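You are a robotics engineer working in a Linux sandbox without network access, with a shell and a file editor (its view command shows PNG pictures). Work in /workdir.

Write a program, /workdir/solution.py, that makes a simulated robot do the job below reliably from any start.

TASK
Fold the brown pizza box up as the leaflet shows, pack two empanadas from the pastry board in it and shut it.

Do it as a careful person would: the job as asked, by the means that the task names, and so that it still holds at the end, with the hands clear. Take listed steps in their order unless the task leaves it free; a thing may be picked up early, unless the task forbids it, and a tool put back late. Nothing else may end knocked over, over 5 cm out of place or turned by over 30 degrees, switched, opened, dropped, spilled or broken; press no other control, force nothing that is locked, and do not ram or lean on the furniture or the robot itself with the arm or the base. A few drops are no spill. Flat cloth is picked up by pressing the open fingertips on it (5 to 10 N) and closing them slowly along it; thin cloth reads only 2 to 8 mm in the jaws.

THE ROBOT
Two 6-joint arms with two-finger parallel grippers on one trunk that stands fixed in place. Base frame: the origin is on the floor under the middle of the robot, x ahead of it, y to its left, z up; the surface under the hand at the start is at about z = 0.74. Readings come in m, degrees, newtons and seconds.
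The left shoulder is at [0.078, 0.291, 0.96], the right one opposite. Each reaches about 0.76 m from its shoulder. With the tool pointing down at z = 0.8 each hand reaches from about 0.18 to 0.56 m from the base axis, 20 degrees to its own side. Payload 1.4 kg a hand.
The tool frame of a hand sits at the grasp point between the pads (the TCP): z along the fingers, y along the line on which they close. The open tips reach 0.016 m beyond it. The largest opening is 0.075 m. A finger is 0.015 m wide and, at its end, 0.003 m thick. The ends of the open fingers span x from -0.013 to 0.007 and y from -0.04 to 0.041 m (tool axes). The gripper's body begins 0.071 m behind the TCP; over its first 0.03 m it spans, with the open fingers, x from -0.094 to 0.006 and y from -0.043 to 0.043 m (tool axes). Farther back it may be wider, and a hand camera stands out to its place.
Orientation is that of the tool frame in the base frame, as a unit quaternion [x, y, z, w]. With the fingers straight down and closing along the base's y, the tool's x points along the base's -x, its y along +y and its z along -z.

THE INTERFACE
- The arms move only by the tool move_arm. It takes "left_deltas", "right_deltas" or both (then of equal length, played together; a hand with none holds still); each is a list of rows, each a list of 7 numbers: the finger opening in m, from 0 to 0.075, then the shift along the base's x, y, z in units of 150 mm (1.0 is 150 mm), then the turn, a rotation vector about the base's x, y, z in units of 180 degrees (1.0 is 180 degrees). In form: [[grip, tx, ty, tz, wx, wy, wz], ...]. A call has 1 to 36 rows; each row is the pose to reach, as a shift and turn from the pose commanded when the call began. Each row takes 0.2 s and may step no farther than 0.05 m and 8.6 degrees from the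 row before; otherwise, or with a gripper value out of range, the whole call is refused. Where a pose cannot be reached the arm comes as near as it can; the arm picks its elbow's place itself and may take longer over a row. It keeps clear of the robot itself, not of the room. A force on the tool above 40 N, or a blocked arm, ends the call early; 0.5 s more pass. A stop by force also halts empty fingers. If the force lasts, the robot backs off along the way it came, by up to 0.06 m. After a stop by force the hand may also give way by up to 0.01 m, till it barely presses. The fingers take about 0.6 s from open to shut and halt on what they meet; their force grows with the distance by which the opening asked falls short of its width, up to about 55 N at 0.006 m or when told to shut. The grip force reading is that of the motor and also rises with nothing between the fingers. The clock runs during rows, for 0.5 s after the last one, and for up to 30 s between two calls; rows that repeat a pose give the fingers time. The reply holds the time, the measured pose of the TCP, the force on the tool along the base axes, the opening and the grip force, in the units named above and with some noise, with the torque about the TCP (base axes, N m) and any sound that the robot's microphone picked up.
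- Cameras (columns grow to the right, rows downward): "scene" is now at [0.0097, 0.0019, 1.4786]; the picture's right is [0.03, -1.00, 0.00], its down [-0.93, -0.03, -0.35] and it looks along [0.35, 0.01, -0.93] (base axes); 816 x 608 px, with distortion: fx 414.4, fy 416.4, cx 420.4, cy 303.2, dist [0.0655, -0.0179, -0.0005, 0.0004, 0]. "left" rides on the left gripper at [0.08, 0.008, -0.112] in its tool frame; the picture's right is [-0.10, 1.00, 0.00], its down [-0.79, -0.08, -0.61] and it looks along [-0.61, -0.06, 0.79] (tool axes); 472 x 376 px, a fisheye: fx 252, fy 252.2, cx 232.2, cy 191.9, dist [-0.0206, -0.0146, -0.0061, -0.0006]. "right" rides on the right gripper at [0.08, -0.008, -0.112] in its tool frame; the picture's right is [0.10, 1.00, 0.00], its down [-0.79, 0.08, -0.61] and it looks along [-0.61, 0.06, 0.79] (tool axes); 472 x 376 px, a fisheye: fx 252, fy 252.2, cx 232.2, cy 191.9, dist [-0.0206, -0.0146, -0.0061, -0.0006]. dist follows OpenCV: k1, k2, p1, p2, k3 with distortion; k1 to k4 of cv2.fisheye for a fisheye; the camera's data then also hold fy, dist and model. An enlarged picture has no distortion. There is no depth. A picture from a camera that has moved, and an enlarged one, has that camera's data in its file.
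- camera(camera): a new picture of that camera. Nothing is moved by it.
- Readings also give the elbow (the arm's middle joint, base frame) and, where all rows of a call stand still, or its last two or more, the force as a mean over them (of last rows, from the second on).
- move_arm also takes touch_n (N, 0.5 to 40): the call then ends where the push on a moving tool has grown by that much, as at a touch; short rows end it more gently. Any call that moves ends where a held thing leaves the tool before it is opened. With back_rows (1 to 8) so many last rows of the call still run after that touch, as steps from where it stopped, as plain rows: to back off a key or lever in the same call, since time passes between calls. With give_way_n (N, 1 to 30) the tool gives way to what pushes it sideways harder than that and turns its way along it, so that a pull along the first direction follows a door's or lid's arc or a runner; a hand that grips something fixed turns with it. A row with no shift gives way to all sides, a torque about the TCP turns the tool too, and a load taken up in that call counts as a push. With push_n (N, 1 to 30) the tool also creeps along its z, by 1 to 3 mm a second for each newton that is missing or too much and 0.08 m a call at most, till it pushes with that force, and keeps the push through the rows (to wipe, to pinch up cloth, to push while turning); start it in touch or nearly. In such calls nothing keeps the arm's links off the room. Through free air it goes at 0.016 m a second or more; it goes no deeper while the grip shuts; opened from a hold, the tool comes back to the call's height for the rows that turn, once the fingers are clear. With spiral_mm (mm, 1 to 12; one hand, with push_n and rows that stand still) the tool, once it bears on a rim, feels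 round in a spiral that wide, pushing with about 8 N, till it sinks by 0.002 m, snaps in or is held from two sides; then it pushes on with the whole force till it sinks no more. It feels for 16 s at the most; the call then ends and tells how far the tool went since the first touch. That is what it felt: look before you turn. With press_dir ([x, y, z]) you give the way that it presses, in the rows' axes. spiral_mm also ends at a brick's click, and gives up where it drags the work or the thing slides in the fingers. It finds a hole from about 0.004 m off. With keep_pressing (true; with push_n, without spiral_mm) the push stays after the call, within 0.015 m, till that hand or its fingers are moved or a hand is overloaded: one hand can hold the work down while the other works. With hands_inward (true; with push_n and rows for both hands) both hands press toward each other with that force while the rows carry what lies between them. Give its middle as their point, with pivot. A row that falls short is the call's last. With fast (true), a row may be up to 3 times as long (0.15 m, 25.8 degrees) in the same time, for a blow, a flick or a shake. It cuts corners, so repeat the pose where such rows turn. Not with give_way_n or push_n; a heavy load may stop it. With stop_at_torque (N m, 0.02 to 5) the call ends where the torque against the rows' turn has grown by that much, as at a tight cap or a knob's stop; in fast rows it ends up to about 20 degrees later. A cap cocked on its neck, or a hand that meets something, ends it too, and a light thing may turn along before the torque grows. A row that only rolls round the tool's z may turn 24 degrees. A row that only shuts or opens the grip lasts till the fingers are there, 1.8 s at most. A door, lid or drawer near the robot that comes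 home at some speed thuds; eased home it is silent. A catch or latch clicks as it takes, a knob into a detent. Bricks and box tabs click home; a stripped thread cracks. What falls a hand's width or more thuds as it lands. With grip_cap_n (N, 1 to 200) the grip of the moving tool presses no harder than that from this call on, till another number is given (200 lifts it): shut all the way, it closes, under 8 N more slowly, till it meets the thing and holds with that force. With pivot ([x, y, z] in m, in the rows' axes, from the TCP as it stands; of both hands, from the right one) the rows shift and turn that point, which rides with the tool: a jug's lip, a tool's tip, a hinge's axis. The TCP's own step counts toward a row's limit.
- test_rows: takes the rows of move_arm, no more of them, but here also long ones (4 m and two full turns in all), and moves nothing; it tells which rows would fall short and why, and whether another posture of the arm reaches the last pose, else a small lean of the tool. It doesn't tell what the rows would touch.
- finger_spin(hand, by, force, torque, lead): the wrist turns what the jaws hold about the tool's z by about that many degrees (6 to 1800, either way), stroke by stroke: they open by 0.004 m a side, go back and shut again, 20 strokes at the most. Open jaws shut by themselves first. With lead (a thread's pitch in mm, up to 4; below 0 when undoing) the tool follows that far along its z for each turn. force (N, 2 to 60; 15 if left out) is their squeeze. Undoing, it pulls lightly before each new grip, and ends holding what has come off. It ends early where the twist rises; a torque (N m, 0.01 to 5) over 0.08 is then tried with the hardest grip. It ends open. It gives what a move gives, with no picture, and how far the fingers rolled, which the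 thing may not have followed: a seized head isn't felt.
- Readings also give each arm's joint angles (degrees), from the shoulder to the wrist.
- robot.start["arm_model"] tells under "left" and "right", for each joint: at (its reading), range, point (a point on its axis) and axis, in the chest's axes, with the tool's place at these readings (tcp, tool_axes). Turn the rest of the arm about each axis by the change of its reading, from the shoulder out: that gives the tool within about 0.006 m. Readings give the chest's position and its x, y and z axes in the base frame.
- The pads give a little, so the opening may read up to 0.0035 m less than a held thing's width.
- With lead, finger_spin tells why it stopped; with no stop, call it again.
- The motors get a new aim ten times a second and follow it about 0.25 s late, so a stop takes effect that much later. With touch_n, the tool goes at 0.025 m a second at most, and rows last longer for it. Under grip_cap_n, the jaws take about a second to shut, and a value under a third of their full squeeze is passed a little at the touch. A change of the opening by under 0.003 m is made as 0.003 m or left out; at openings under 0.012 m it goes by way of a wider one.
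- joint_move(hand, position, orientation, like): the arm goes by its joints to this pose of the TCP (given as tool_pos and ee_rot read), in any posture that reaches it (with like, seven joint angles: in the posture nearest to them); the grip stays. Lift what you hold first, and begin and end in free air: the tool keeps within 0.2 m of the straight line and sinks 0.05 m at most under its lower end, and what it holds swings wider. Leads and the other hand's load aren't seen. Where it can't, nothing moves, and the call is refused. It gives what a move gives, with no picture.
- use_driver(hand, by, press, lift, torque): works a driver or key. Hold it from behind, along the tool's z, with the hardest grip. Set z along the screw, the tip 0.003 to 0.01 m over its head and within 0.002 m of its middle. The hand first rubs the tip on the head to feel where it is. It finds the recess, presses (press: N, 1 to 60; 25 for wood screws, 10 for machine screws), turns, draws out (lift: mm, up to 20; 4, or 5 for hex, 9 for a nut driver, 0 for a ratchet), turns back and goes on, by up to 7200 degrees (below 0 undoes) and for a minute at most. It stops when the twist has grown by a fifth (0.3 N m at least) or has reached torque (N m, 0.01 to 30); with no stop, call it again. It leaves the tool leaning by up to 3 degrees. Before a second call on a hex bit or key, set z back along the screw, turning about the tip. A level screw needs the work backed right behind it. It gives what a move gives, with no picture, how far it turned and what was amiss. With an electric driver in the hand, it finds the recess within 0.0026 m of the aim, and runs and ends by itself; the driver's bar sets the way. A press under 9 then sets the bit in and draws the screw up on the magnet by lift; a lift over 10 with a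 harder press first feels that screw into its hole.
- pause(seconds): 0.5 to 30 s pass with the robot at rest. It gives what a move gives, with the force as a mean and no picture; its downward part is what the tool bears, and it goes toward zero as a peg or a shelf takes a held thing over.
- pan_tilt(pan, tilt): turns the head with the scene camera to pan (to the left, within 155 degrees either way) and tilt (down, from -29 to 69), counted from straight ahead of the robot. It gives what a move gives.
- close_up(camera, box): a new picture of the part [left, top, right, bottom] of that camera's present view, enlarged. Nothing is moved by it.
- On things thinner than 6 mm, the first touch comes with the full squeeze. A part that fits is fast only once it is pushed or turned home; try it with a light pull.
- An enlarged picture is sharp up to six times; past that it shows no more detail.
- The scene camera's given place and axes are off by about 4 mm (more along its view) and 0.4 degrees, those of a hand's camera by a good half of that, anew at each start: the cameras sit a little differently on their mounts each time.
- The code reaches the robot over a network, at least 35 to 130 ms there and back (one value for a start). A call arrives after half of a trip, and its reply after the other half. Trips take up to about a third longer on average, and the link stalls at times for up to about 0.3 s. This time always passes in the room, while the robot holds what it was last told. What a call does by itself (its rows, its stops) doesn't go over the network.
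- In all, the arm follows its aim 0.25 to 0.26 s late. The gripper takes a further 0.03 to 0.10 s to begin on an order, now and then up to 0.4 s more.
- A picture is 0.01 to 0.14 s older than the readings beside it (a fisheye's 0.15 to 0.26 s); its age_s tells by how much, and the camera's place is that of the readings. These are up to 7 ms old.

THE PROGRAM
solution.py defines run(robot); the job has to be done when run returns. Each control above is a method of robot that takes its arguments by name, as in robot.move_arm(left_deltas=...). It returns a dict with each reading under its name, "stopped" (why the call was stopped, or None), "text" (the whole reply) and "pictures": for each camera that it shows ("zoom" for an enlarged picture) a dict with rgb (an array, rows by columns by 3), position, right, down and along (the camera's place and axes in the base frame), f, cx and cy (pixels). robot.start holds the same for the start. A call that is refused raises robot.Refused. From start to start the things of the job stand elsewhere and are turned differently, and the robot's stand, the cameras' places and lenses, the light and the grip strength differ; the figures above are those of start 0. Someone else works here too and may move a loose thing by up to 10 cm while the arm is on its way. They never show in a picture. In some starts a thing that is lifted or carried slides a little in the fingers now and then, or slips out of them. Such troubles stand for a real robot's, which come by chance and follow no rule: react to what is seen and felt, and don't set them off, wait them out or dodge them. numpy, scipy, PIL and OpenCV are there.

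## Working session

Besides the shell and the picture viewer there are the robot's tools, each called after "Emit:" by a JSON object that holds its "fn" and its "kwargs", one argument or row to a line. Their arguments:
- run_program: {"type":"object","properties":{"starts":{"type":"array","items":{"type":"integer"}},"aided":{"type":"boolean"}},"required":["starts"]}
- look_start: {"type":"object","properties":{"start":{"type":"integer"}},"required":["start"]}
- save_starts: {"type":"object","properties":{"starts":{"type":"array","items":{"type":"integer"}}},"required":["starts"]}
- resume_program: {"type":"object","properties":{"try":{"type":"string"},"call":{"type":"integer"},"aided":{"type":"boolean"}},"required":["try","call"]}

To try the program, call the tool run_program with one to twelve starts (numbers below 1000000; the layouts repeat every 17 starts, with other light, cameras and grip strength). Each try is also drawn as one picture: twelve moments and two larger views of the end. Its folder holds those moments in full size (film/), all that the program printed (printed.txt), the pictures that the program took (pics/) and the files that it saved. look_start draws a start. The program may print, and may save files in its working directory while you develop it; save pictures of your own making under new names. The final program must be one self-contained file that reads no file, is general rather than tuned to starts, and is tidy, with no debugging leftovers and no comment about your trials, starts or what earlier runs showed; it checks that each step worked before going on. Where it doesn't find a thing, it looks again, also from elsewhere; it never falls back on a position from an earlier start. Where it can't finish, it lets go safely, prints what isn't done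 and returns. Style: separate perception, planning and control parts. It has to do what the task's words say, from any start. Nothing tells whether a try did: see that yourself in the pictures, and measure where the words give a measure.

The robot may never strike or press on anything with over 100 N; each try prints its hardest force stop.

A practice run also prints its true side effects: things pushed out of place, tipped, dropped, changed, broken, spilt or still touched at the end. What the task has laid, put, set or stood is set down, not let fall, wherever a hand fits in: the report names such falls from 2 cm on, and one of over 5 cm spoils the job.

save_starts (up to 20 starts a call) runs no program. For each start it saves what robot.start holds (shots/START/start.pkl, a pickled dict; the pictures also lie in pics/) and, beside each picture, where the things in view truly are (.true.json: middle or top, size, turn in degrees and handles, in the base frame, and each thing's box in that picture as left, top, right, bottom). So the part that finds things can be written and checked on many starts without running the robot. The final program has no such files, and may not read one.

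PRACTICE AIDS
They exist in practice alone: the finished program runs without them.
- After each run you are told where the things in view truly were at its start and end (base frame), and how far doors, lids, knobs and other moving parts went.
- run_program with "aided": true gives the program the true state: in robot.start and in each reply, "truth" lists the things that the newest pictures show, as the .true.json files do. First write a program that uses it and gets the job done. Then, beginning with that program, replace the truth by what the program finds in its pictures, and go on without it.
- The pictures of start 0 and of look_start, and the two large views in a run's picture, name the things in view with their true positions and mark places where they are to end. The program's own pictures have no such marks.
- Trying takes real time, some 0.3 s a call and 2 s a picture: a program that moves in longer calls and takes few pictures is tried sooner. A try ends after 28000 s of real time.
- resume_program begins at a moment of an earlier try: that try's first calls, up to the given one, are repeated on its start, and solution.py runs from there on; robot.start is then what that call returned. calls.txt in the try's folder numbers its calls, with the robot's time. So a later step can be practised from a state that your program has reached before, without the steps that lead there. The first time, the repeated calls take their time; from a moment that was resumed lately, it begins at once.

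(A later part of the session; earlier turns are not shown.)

```bash
cd /workdir; wc src/*; ls runs | tail -20
```

```text
   195    887   7338 src/a_base.py
   401   2521  20471 src/b_perception.py
   146    922   7505 src/c_kinematics.py
   298   1632  14461 src/d_control.py
   114    646   6143 src/d_eyes.py
   776   4347  36481 src/e_strokes.py
   186   1224  10457 src/f_planning.py
   472   2377  21114 src/g_job.py
  2588  14556 123970 total
076_start35
076_start39
076_start41
076_start44
076_start45
076_start50
077_start16
077_start39
077_start45
078_start45
079_start45
080_start45
081_start35
081_start36
081_start38
081_start39
081_start41
081_start44
081_start45
081_start50
```

```bash
cd /workdir; cat src/a_base.py src/g_job.py
```

```text
"""Folds a pizza box from its flat blank, packs two empanadas in it and shuts it.

Lengths are in millimetres, forces in newtons and angles in degrees; only the arms'
joints are in radians. Places on the box are (u, v, z): from the middle of its floor,
v toward the lid, u across, z above the table. With the lid on the robot's left, the
"far" parts are at +u and the "near" ones at -u.

Parts: the box's shape, perception, the arms' kinematics, planning, control, the job.
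"""
import copy
import itertools
from contextlib import suppress
from dataclasses import dataclass, field, replace
from functools import cached_property, lru_cache
from math import acos, asin, atan2, cos, sin

import cv2
import numpy as np
from scipy.optimize import least_squares
from scipy.spatial import cKDTree
from scipy.spatial.transform import Rotation

X, Y, Z = np.eye(3)
DOWN = np.diag([-1.0, 1.0, -1.0])
HANDS = ("left", "right")


class Setback(Exception):
    """An attempt has to be broken off; the step can be tried again after a look."""


class NoWay(Setback):
    """A move is not possible; nothing has moved."""


class GiveUp(Exception):
    """The job cannot be finished."""


def cos_sin(degrees):
    return np.cos(np.radians(degrees)), np.sin(np.radians(degrees))


def cross(a, b):
    return np.array([a[1] * b[2] - a[2] * b[1], a[2] * b[0] - a[0] * b[2], a[0] * b[1] - a[1] * b[0]])


def norm(v):
    return float(np.sqrt(np.dot(v, v)))


def from_rotvec(vector):
    return cv2.Rodrigues(np.asarray(vector, float))[0]


def to_rotvec(matrix):
    return Rotation.from_matrix(matrix).as_rotvec()


def turn(axis, degrees):
    return from_rotvec(np.asarray(axis, float) * np.radians(degrees) / max(norm(axis), 1e-12))


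def wrap(degrees):
    return (degrees + 180) % 360 - 180


def other(hand):
    return HANDS[hand == "left"]


# ---------------------------------------------------------------------------------------
# The box's shape
# ---------------------------------------------------------------------------------------

CARD = 3.0
HALF_U, HALF_V = 81.5, 76.5     # the floor, to its creases
SIDE_V = 73.5                   # the sides end here, and the ears begin
WALL = 43.1                     # a wall, from crease to crease
WALL_TOP = 6.6
LID_U, LID_LENGTH = 77.3, 142.9
SIDES = {"near": -1, "far": 1}


class Panel:
    """A convex piece of the flat blank that hangs on its parent along its first edge."""

    def __init__(self, parent, corners):
        self.parent = parent
        flat = np.array(corners, float)
        edges = np.roll(flat, -1, axis=0) - flat
        normals = edges[:, ::-1] * [1, -1] / np.linalg.norm(edges, axis=1)[:, None]
        self.normals = normals * np.sign(((flat - flat.mean(0)) * normals).sum(1))[:, None]
        self.offsets = (flat * self.normals).sum(1)
        self.corners = np.c_[flat, np.full(len(flat), CARD / 2)]
        self.hinge = self.corners[:2].mean(0)
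        self.outward = np.r_[-self.normals[0], 0]
        self.length = ((self.corners - self.hinge) @ self.outward).max()


def _panels():
    def strip(v0, half0, v1, half1):
        return [(-half0, v0), (half0, v0), (half1, v1), (-half1, v1)]

    panels = {
        "floor": Panel(None, strip(-HALF_V, HALF_U, HALF_V, HALF_U)),
        "front wall": Panel("floor", strip(-HALF_V, 83, -119.7, 83)),
        "wall top": Panel("front wall", strip(-119.7, 79, -126.3, 78.6)),
        "inner wall": Panel("wall top", strip(-126.3, 78.6, -168.6, 75.9)),
        "back wall": Panel("floor", strip(HALF_V, 82.5, 119.6, 82.5)),
        "lid": Panel("back wall", strip(119.6, LID_U, 262.5, LID_U)),
        "flap": Panel("lid", strip(262.5, 72.3, 296.3, 60.4)),
    }
    for name, sign in SIDES.items():
        for part, parent, corners in (
            ("side", "floor", [(HALF_U, -SIDE_V), (HALF_U, SIDE_V), (124.7, SIDE_V), (124.7, -SIDE_V)]),
            ("front ear", name + " side",
             [(84.3, -SIDE_V), (122.4, -SIDE_V), (122.4, -109.5), (112.6, -129.2), (84.3, -129.2)]),
            ("back ear", name + " side",
             [(84.3, SIDE_V), (122.4, SIDE_V), (122.4, 103.4), (112.6, 123.2), (84.3, 123.2)]),
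            ("wing", "lid", [(LID_U, 125.5), (LID_U, 254.8), (112, 241.5), (112, 164.2), (105.5, 149.8),
                             (98.5, 139.3), (91.3, 131.3), (84.5, 127.3)]),
        ):
            panels[f"{name} {part}"] = Panel(parent, [(sign * u, v) for u, v in corners])
    return panels


PANELS = _panels()

# One half of the flat blank's outer edge, in runs without a slit.
OUTLINE = (
    [(0, -167.6), (27.1, -167.6), (29.2, -170.6), (60.4, -170.6), (62.3, -167.6), (75.9, -167.6), (79, -119.7)],
    [(84.3, -120), (84.3, -129.2), (112.6, -129.2), (122.4, -109.5), (122.4, -73.6), (124.7, -73.6),
     (124.7, 73.6), (122.4, 73.6), (122.4, 103.4), (112.6, 123.2), (84.3, 123.2)],
    [(84.5, 127.3), (91.3, 131.3), (98.5, 139.3), (105.5, 149.8), (112, 164.2), (112, 241.5), (77.3, 254.8),
     (77.3, 262.5), (72.3, 262.5), (60.4, 296.3), (0, 296.3)],
)


class Box:
    """Where the box lies, and how far each crease is folded (0 flat, 90 square)."""

    def __init__(self, origin, yaw, angles=None):
        self.origin = np.array(origin, float)
        self.yaw = float(yaw)
        self.axes = turn(Z, yaw)
        self.angles = {**dict.fromkeys(PANELS, 0.0), **(angles or {})}
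        self._frames = None

    def placed(self, x, y, yaw):
        return Box((x, y, self.origin[2]), yaw, self.angles)

    def folded(self, angles):
        return Box(self.origin, self.yaw, {**self.angles, **angles})

    @property
    def place(self):
        return np.array([*self.origin[:2], self.yaw])

    def way_to(self, goal):
        """About how far the card has to move to lie like the goal."""
        return norm((goal.place - self.place) * (1, 1, 2.5))

    def point(self, local):
        return self.origin + np.asarray(local, float) @ self.axes.T

    def local(self, point):
        return (np.asarray(point) - self.origin) @ self.axes

    def holds(self, xy):
        return bool(np.all(np.abs(self.local([*xy, 0])[:2]) < (HALF_U, HALF_V)))

    def frames(self):
        """For each panel the rotation and shift that take it from the flat blank into the room."""
        if self._frames is None:
            self._frames = {"floor": (self.axes, self.origin)}
            for name, panel in PANELS.items():
                if panel.parent:
                    rotation, shift = self._frames[panel.parent]
                    fold = turn(cross(panel.outward, Z), self.angles[name])
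                    self._frames[name] = (rotation @ fold, shift + rotation @ (panel.hinge - fold @ panel.hinge))
        return self._frames

    def corners(self):
        return {name: PANELS[name].corners @ r.T + t for name, (r, t) in self.frames().items()}

    def distance(self, points, ignore=()):
        """About how near the points come to the card."""
        nearest = np.inf
        for name, (rotation, shift) in self.frames().items():
            if name not in ignore and len(points):
                flat = (points - shift) @ rotation
                beside = (flat[:, :2] @ PANELS[name].normals.T - PANELS[name].offsets).max(1)
                nearest = min(nearest, np.hypot(np.maximum(beside, 0), flat[:, 2] - CARD / 2).min() - CARD / 2)
        return nearest


# ---------------------------------------------------------------------------------------
# The job
# ---------------------------------------------------------------------------------------

class Step:
    """A part of the job: when it is done, which strokes may do it, and what they should leave.

    `teams` gives alternatives; each is a list of strokes for the working hand, and maybe one for the other.
    """

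    tries, needed = 4, True
    result = {}         # the creases as the step should leave them
    watch = {}          # the creases to measure after each attempt, with their least and most angle
    stages = ({},)      # the states in which it calls for different strokes
    headroom = 80       # how high a hand has to rise to be clear of the box

    def __init__(self):
        self.upset = False      # the last attempt was broken off
        self.chosen = ()        # its strokes
        self.failed = []        # the stances of attempts that came to nothing

    def weigh(self, strokes):
        for stroke in strokes:
            stroke.cost += self.failed.count(stroke.stance)
        return strokes

    def perform(self, job, stroke, holder=None):
        if holder:
            job.bring(holder)
            holder.run(job.bot)
        own = {stroke.panel: (0, stroke.MOST)} if isinstance(stroke, Pinch) else None
        job.bring(stroke, own if isinstance(stroke, Curl) else None)
        stroke.run(job.bot)
        if own:
            job.box = job.glance(stroke.hand, own)
        else:
            self.review(job, stroke)

    def review(self, job, stroke):
        job.park(stroke.hand, box=job.box.folded(stroke.leaves or self.result))
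        job.look(self.watch, stroke.leaves or self.result)

    def progress(self, box):
        return sum(box.angles[name] for name in self.watch)


def pinches(kind, box, panel, asides=(0,)):
    along_u = PANELS[panel].outward[0] == 0
    cameras = {"left": (180,) if along_u else (90, 270), "right": (180,) if along_u else (270, 90)}
    usual = "right" if panel == "inner wall" else "left"
    return [([kind(hand, box, camera, lean, cost + i / 4 + (hand != usual) / 2, panel=panel, aside=aside)
              for hand in HANDS for i, aside in enumerate(asides)
              for camera, lean, cost in level_stances(cameras[hand], (0, 10, -8, 20))],)]


class RaiseSide(Step):
    tries = 10

    def __init__(self, side):
        super().__init__()
        self.what, self.sign, self.panel = f"raise the {side} side", SIDES[side], side + " side"
        ears = [f"{side} {end} ear" for end in ("front", "back")]
        self.result = {self.panel: 86, **dict.fromkeys(ears, -20)}
        self.watch = {self.panel: (0, 95), **dict.fromkeys(ears, (-50, 0))}
        self.stages = ({self.panel: 0}, {self.panel: 12})

    def done(self, job):
        return job.box.angles[self.panel] >= 79

    def teams(self, box):
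        if box.angles[self.panel] < (20 if self.upset else 5):
            return pinches(FirstLift, box, self.panel, (0, 20, -20))
        teams = []
        for hand, way, cameras in (("left", 1, (90, 270, 135, 225, 180)), ("right", -1, (270, 90, 225, 135, 180))):
            sweeps = [Sweep(hand, box, camera, lean, cost + i / 2 + (way < 0) / 2, panel=self.panel, aside=way * aside)
                      for i, aside in enumerate((10, 40))
                      for camera, lean, cost in stances(cameras if self.sign > 0 else cameras[:2],
                                                        (0, 12 * self.sign), (0, 15 * way, 30 * way))]
            spots = [(u, -way * v) for v in (15, 40) for u in (0, -20 * self.sign)]
            teams.append((sweeps, holders(other(hand), box, spots, 22)))
        return teams


class FoldEar(Step):
    def __init__(self, side, end):
        super().__init__()
        self.what, self.side, self.end = f"fold the {side} {end} ear in", side, end
        self.ear = f"{side} {end} ear"
        self.result, self.watch = {self.ear: 87}, {self.ear: (-50, 100), side + " side": (55, 95)}

    def done(self, job):
        return job.box.angles[self.ear] >= 72

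    def teams(self, box):
        way, teams = 1 if self.end == "back" else -1, []
        bearings = ((180 + 90 * way, 0), (180 + 70 * way, 0), (180 + 55 * way, 0), (180, 55), (180 - 20 * way, 50))
        for hand, outward in (("left", 1), ("right", -1)):
            folds = [EarFold(hand, box, camera, lean, cost + i / 4 + (outward != way), side=self.side, end=self.end,
                             swivel=swivel) for i, (bearing, swivel) in enumerate(bearings)
                     for camera, lean, cost in stances((bearing,), (0, -9, 6), np.array([0, 12, 22, -8]) * outward)]
            spots = [(0, -95 * way)] if outward == way else [(-u * SIDES[self.side], 100 * way) for u in (45, 62)]
            teams.append((folds, holders(other(hand), box, spots, 20)))
        return teams


class StraightenSide(Step):
    tries, needed = 2, False

    def __init__(self, side):
        super().__init__()
        self.what, self.sign, self.panel = f"straighten the {side} side", SIDES[side], side + " side"
        self.result, self.watch, self.stages = {self.panel: 86}, {self.panel: (55, 95)}, ({self.panel: 72},)

    def done(self, job):
        return job.box.angles[self.panel] >= 82

    def teams(self, box):
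        return [([Straighten(hand, box, *stance, panel=self.panel, aside=35 * way)
                  for stance in stances(cameras, (14 * self.sign, 5 * self.sign), (0, 15 * way, 30 * way))],
                 holders(other(hand), box, [(0, -95 * way)], 20))
                for hand, way, cameras in (("right", -1, (270, 125, 235, 180)), ("left", 1, (90, 235, 125, 180)))]


class CloseFront(Step):
    what, tries, headroom = "fold the front wall over and click its tabs in", 10, 110
    result = {"front wall": 89.5, "wall top": 87, "inner wall": 92.5, "near side": 89.5, "far side": 89.5,
              **{f"{side} {end} ear": 88 for side in SIDES for end in ("front", "back")}}
    watch = {"front wall": (0, 95), "wall top": (0, 100), "inner wall": (0, 115)}
    stages = ({}, {"inner wall": 10})

    def done(self, job):
        return job.bot.clicks > 0 and self.progress(job.box) > 245

    def teams(self, box):
        if self.progress(box) < (15 if self.upset else 4.5):
            return pinches(FirstLift, box, "inner wall", (0, -15))
        rolls = [FrontWall("right", box, *stance) for stance in level_stances((180,), (12, 0, 25))]
        return [(rolls, holders("left", box, [(0, 50), (0, 35), (0, 95)], 22))]


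class BendFlap(Step):
    """The wings are left springy: rubbing on the sides, they are what keeps the lid shut."""

    tries = 9

    def __init__(self, panel, enough):
        super().__init__()
        self.what, self.panel, self.enough = f"bend the lid's {panel} up", panel, enough
        self.result, self.watch = {panel: enough + 6}, {panel: (0, 100)}
        self.stages = ({panel: 0}, {panel: 25})

    def done(self, job):
        return job.box.angles[self.panel] >= self.enough

    def teams(self, box):
        kind = FirstLift if box.angles[self.panel] < 13 else Curl
        return pinches(kind, box, self.panel, (0, -15) if self.panel == "flap" else (10, 20))


class CreaseBackWall(Step):
    what, headroom = "crease the back wall", 190
    result, watch = {"back wall": 31}, {"back wall": (0, 70), "lid": (0, 50), "near wing": (20, 95)}

    def done(self, job):
        return job.box.angles["back wall"] >= 20

    def teams(self, box):
        lifts = [RaiseLid("left", box, camera, lean, cost + (side == "far"), side=side) for side, sign in SIDES.items()
                 for camera, lean, cost in stances((90, 270), (8 * sign, 0), (0, 10))]
        holds = [Hold("right", box, *stance, spot=(0, -15), force=15)
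                 for stance in stances((180,), (0, -15), (-35, -25, -42))]
        return [(lifts, holds)]


class Pack(Step):
    what, tries = "pack two empanadas", 7
    SPOTS = ((32, 5), (-32, 5))

    def done(self, job):
        return len(job.packed()) >= 2

    def teams(self, box, spot=SPOTS[0], grasps=((24, 0), (32, 0))):
        return [([Place("right", box, camera, grasp, i / 2 + abs(grasp[0] - 24) / 15 + abs(grasp[1]) / 5, spot=spot)
                  for i, camera in enumerate((270, 90)) for grasp in grasps],)]

    def perform(self, job, _):
        fetch = self.plan(job)
        job.travel("right", fetch.hover())
        fetch.aim_at(job.eyes.empanada_under("right", fetch.empanada))
        try:
            fetch.run(job.bot)
            fetch.place.box = job.glance("right", loaded=True)
            fetch.place.run(job.bot)
        except Setback:
            if fetch.holds(job.bot):
                fetch.put_back(job.bot)
            raise
        job.park("right")
        job.look(whole=True)

    def plan(self, job):
        """An empanada that lies in the box but in the way of a second one is put right first."""
        box = job.box
        settled = [e for e in job.packed()
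                   if abs(box.local([*e.middle, 0])[0]) > 18 and abs(wrap(2 * (e.yaw - box.yaw - 90))) < 40]
        spot = self.SPOTS[any(box.local([*e.middle, 0])[0] > 0 for e in settled)]
        grasps = list(itertools.product((24, 14, 32, 4), (0, -8, 8, -15, 15, -22, 22)))
        places = [place for place in self.teams(box, spot, grasps)[0][0] if job.planner.shapes(place, 0)]
        fetches = [Fetch("right", box, camera, place.grasp, place.cost + 20 * (not box.holds(e.middle))
                         + norm(e.middle - box.origin[:2]) / 200, empanada=e, place=place)
                   for e in job.empanadas if not any(e is s for s in settled)
                   for camera in (e.yaw + 180, e.yaw) for place in places]
        chosen = job.planner.choose([(self.weigh(fetches),)])
        if not chosen:
            raise Setback("no empanada is seen within reach")
        self.chosen = chosen
        return chosen[0]


class ShutLid(Step):
    what, tries, headroom = "shut the lid", 9, 210
    result, stages = {**Clamp.leaves, "back wall": 90, "lid": 91}, ({}, LidPush.leaves, Clamp.leaves)
    watch = {"back wall": (15, 93), "lid": (0, 95), "near wing": (10, 90), "far wing": (10, 90)}

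    def done(self, job):
        return job.box.angles["back wall"] > 84 and self.swung(job.box) > 176

    @staticmethod
    def swung(box):
        return box.angles["back wall"] + box.angles["lid"]

    def teams(self, box):
        if self.swung(box) < 58:
            return [([LidPush("left", box, *stance) for stance in stances((180, 150, 210), (0, -12), (10, 20, 30))],
                     [Chock("right", box, *stance) for stance in stances((180, 230), (0, -15), (-25, -35, -44))])]
        if self.swung(box) > 142 and min(box.angles[side + " wing"] for side in SIDES) > 72:
            return [([LidPress("left", box, *stance) for stance in stances((180, 150, 120), (0, -12, 12), (10, 22))],
                     [Nudge("right", box, *stance) for stance in stances((180,), (-7, -20), (-35, -44, -25))])]
        return [[[Clamp(hand, box, *stance, side=side)
                  for stance in stances((90, 270, 70, 110, 250, 290), SIDES[side] * np.array([14, 22]), (0, -12, 12, -24, 24))]
                 for hand, side in zip(HANDS, ("far", "near"))]]

    def perform(self, job, left, right):
        if isinstance(left, LidPush):
            return super().perform(job, left, right)
        job.bring(left)
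        if isinstance(left, Clamp):
            job.bring(right)
            left.run(job.bot, right)
        else:
            if not left.lower(job.bot):
                job.bring(right)
                left.hold_for(job.bot, right)
            left.run(job.bot)
        self.review(job, right)


def make_steps():
    return [RaiseSide("far"), RaiseSide("near"),
            *(FoldEar(side, end) for side in ("near", "far") for end in ("back", "front")),
            StraightenSide("far"), StraightenSide("near"), CloseFront(),
            BendFlap("far wing", 46), BendFlap("near wing", 42), BendFlap("flap", 84),
            CreaseBackWall(), Pack(), ShutLid()]


class Job:
    TABLE = 740.0
    GAZES = ((15, 62), (40, 55), (-20, 55), (10, 45))       # pan and tilt
    VIEWS = ((90, (-60, 90, 72), (0, 0)), (90, (110, 40, 72), (0, 10)), (130, (20, -60, 72), (0, 25)),
             (180, (-30, -90, 72), (-10, 0)), (170, (0, 20, 90), (-25, 0)), (180, (-20, 150, 120), (5, 20)),
             (245, (60, 110, 72), (0, 0)))                  # the left hand's bearing, place and lean

    def __init__(self, robot):
        self.bot = Bot(robot)
        self.eyes, self.planner = Eyes(self.bot), Planner(self.bot.arms)
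        self.box, self.empanadas = Box((400, 100, self.TABLE), 0), []
        self.sightings = {hand: ([], []) for hand in HANDS}
        self.steps = make_steps()

    def prepare(self):
        self.persist("find the box", self.survey)
        self.persist("move the box within reach", self.relocate)
        for hand in HANDS:
            self.persist("calibrate an arm", lambda: self.calibrate(hand))

    def work(self):
        while self.steps:
            self.achieve(self.steps[0])
            self.steps.pop(0)

    def persist(self, what, action, tries=4):
        for _ in range(tries):
            try:
                return action()
            except Setback as setback:
                note("SETBACK", what, setback)
                self.recover(Step())
        raise GiveUp(f"could not {what}")

    def achieve(self, step):
        for _ in range(step.tries):
            if step.done(self):
                break
            note_step(self, step)
            before = step.progress(self.box)
            try:
                step.perform(self, *self.strokes_for(step))
                step.upset = False
            except Setback as setback:
                note("SETBACK", step.what, setback)
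                step.upset = True
                self.recover(step)
            if step.upset or (step.watch and step.progress(self.box) < before + 3):
                step.failed += [stroke.stance for stroke in step.chosen]
        if step.needed and not step.done(self):
            raise GiveUp(f"could not {step.what}")
        self.box = self.box.folded({name: angle for name, angle in step.result.items() if name not in step.watch})

    def strokes_for(self, step):
        for _ in range(3):
            step.chosen = self.planner.choose([list(map(step.weigh, team)) for team in step.teams(self.box)]) or ()
            if step.chosen:
                note("strokes", step.chosen)
                self.park(other(step.chosen[-1].hand), only=True)
                return step.chosen
            self.park()
            self.look(whole=True)
            self.relocate()
        raise Setback("the hands cannot reach")

    # Seeing

    def survey(self):
        self.park()
        for pan, tilt in self.GAZES:
            self.bot.call("pan_tilt", pan=pan, tilt=tilt)
            box = self.eyes.find_blank(self.TABLE)
            if box:
                self.box = box
                return self.look(whole=True)
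        raise Setback("the blank is not seen")

    def look(self, watch=None, guess=None, whole=False):
        self.box = self.eyes.box_from_above(self.box, watch or {}, guess or {})
        note_look(self, "look", self.box, watch)
        if whole:
            self.empanadas, self.planner.surroundings = self.eyes.table(self.box)

    def glance(self, hand, watch=None, loaded=False):
        box = self.eyes.box_from_hand(hand, self.box, watch or {}, loaded)
        note_look(self, "glance " + hand, box, watch)
        return box

    def packed(self):
        return [e for e in self.empanadas if np.all(np.abs(self.box.local([*e.middle, 0])[:2]) < (56, 30))]

    def calibrate(self, hand):
        """Finds where the hand really is from its camera's views of the flat blank, and from a touch."""
        arm, (sightings, touches) = self.bot.arms[hand], self.sightings[hand]
        way, fresh = 1 if hand == "left" else -1, []
        for bearing, (u, v, z), (lean_u, lean_v) in self.VIEWS:
            cameras = [180 + way * (bearing + more - 180) for more in (0, 20, -20)]
            views = [Peer(hand, self.box, camera, lean, cost + i / 2, place=(u + more, way * v, z))
                     for i, more in enumerate((0, -50, 50))
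                     for camera, lean, cost in stances(cameras, lean_u + np.array([0, -15, 15]),
                                                       way * (lean_v + np.array([0, 15, -15])))]
            chosen = self.planner.choose([(views,)], spare=1)
            if chosen:
                self.travel(hand, chosen[0].hover())
                self.bot.settle(hand, 1)
                fresh += self.eyes.sight_hand(hand, self.box)
        self.park(hand)
        before = self.box
        self.look()
        if norm(self.box.place - before.place) > 3:
            raise Setback("the blank has moved")
        sightings += fresh
        if len(sightings) < 4 or not arm.calibrate(sightings, touches):
            raise Setback("too few views of the blank agree")
        for spots in ([(-60, 60 * way), (0, 60 * way)], [(90, 0), (50, 20 * way)]):
            chosen = self.planner.choose([(holders(hand, self.box, spots, 6),)])
            if chosen:
                self.bring(chosen[0])
                chosen[0].run(self.bot)
                touches.append((arm.joints - arm.offsets, self.TABLE + CARD - 0.3))
                arm.calibrate(sightings, touches)
                self.lift(hand, Step.headroom)
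        self.park(hand)

    # Moving

    def travel(self, hand, aim, box=None):
        self.bot.play({hand: self.planner.route(hand, aim, box or self.box)}, NO_CAP)

    def bring(self, stroke, watch=None):
        """Takes the hand to the stroke's start, and sets the stroke by what the hand's camera sees there."""
        self.travel(stroke.hand, stroke.hover())
        self.bot.pin_down(stroke.hand)
        stroke.box = self.glance(stroke.hand, watch)

    def lift(self, hand, height):
        """Lets go, takes the load off the hand and raises it straight up, as far as it can go of that way."""
        arm = self.bot.arms[hand]
        aim, up = arm.aim, arm.headroom(self.TABLE + height - arm.shape.hand[:, 2].min())
        opening = min(arm.opening + 10, WIDEST) if aim.opening == SHUT else aim.opening
        if up > 12 or aim.wrench.any() or aim.opening == SHUT:
            outward = Y if hand == "left" else -Y
            for aside in (0 * Y, 30 * outward, 30 * X, 70 * outward, 50 * (outward - X)):
                with suppress(NoWay):
                    self.bot.move({hand: [Aim(aim.tcp + aside / 5, aim.axes, opening, rows=3),
                                          Aim(aim.tcp + aside + up * Z, aim.axes, opening)]}, speed=120)
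                    return
            raise NoWay(f"the {hand} hand cannot rise")

    def park(self, first="left", only=False, height=Step.headroom, box=None):
        for hand in (first,) if only else (first, other(first)):
            place = np.array(self.planner.PARK[hand], float)
            if norm(self.bot.arms[hand].aim.tcp - place) > 40:
                self.lift(hand, height)
                self.travel(hand, Aim(place, DOWN), box)
            self.bot.pin_down(hand)

    def relocate(self):
        needs, angles = [], {}
        for step in self.steps:
            needs += [(step.teams, {**angles, **stage}) for stage in (step.stages if needs else ({}, *step.stages[1:]))]
            angles = {**angles, **step.result}
        strokes = self.planner.relocation(self.box, needs)
        if not strokes:
            raise Setback("no place for the box")
        start, goal = self.box, strokes[0].way[-1]
        if start.way_to(goal) < 6:
            return
        if len(strokes) == 1:
            self.bring(strokes[0])
        else:
            for drag in strokes:
                self.travel(drag.hand, drag.hover())
            self.look()
            if start.way_to(self.box) > 20:
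                raise Setback("the box has moved")
        strokes[0].run(self.bot, *strokes[1:])
        self.box = goal
        self.park()
        self.look(whole=True)

    def recover(self, step):
        """Gets the hands clear after a setback, and looks what has become of things."""
        for first, height in zip(HANDS * 2, [step.headroom] * 2 + [Step.headroom] * 2):
            try:
                self.park(first, height=height)
                return self.look(step.watch, step.result, whole=True) if self.eyes.table_edges else None
            except Setback as setback:
                note("SETBACK in recovery", setback)
        raise GiveUp("could not get the hands clear and see the box again")

    def let_go(self):
        for hand in HANDS:
            with suppress(Setback):
                self.lift(hand, Step.headroom)


def run(robot):
    job = Job(robot)
    try:
        job.prepare()
        job.work()
    except GiveUp as reason:
        job.let_go()
        print(f"Gave up: {reason}. Not done: {'; '.join(step.what for step in job.steps)}.")
```

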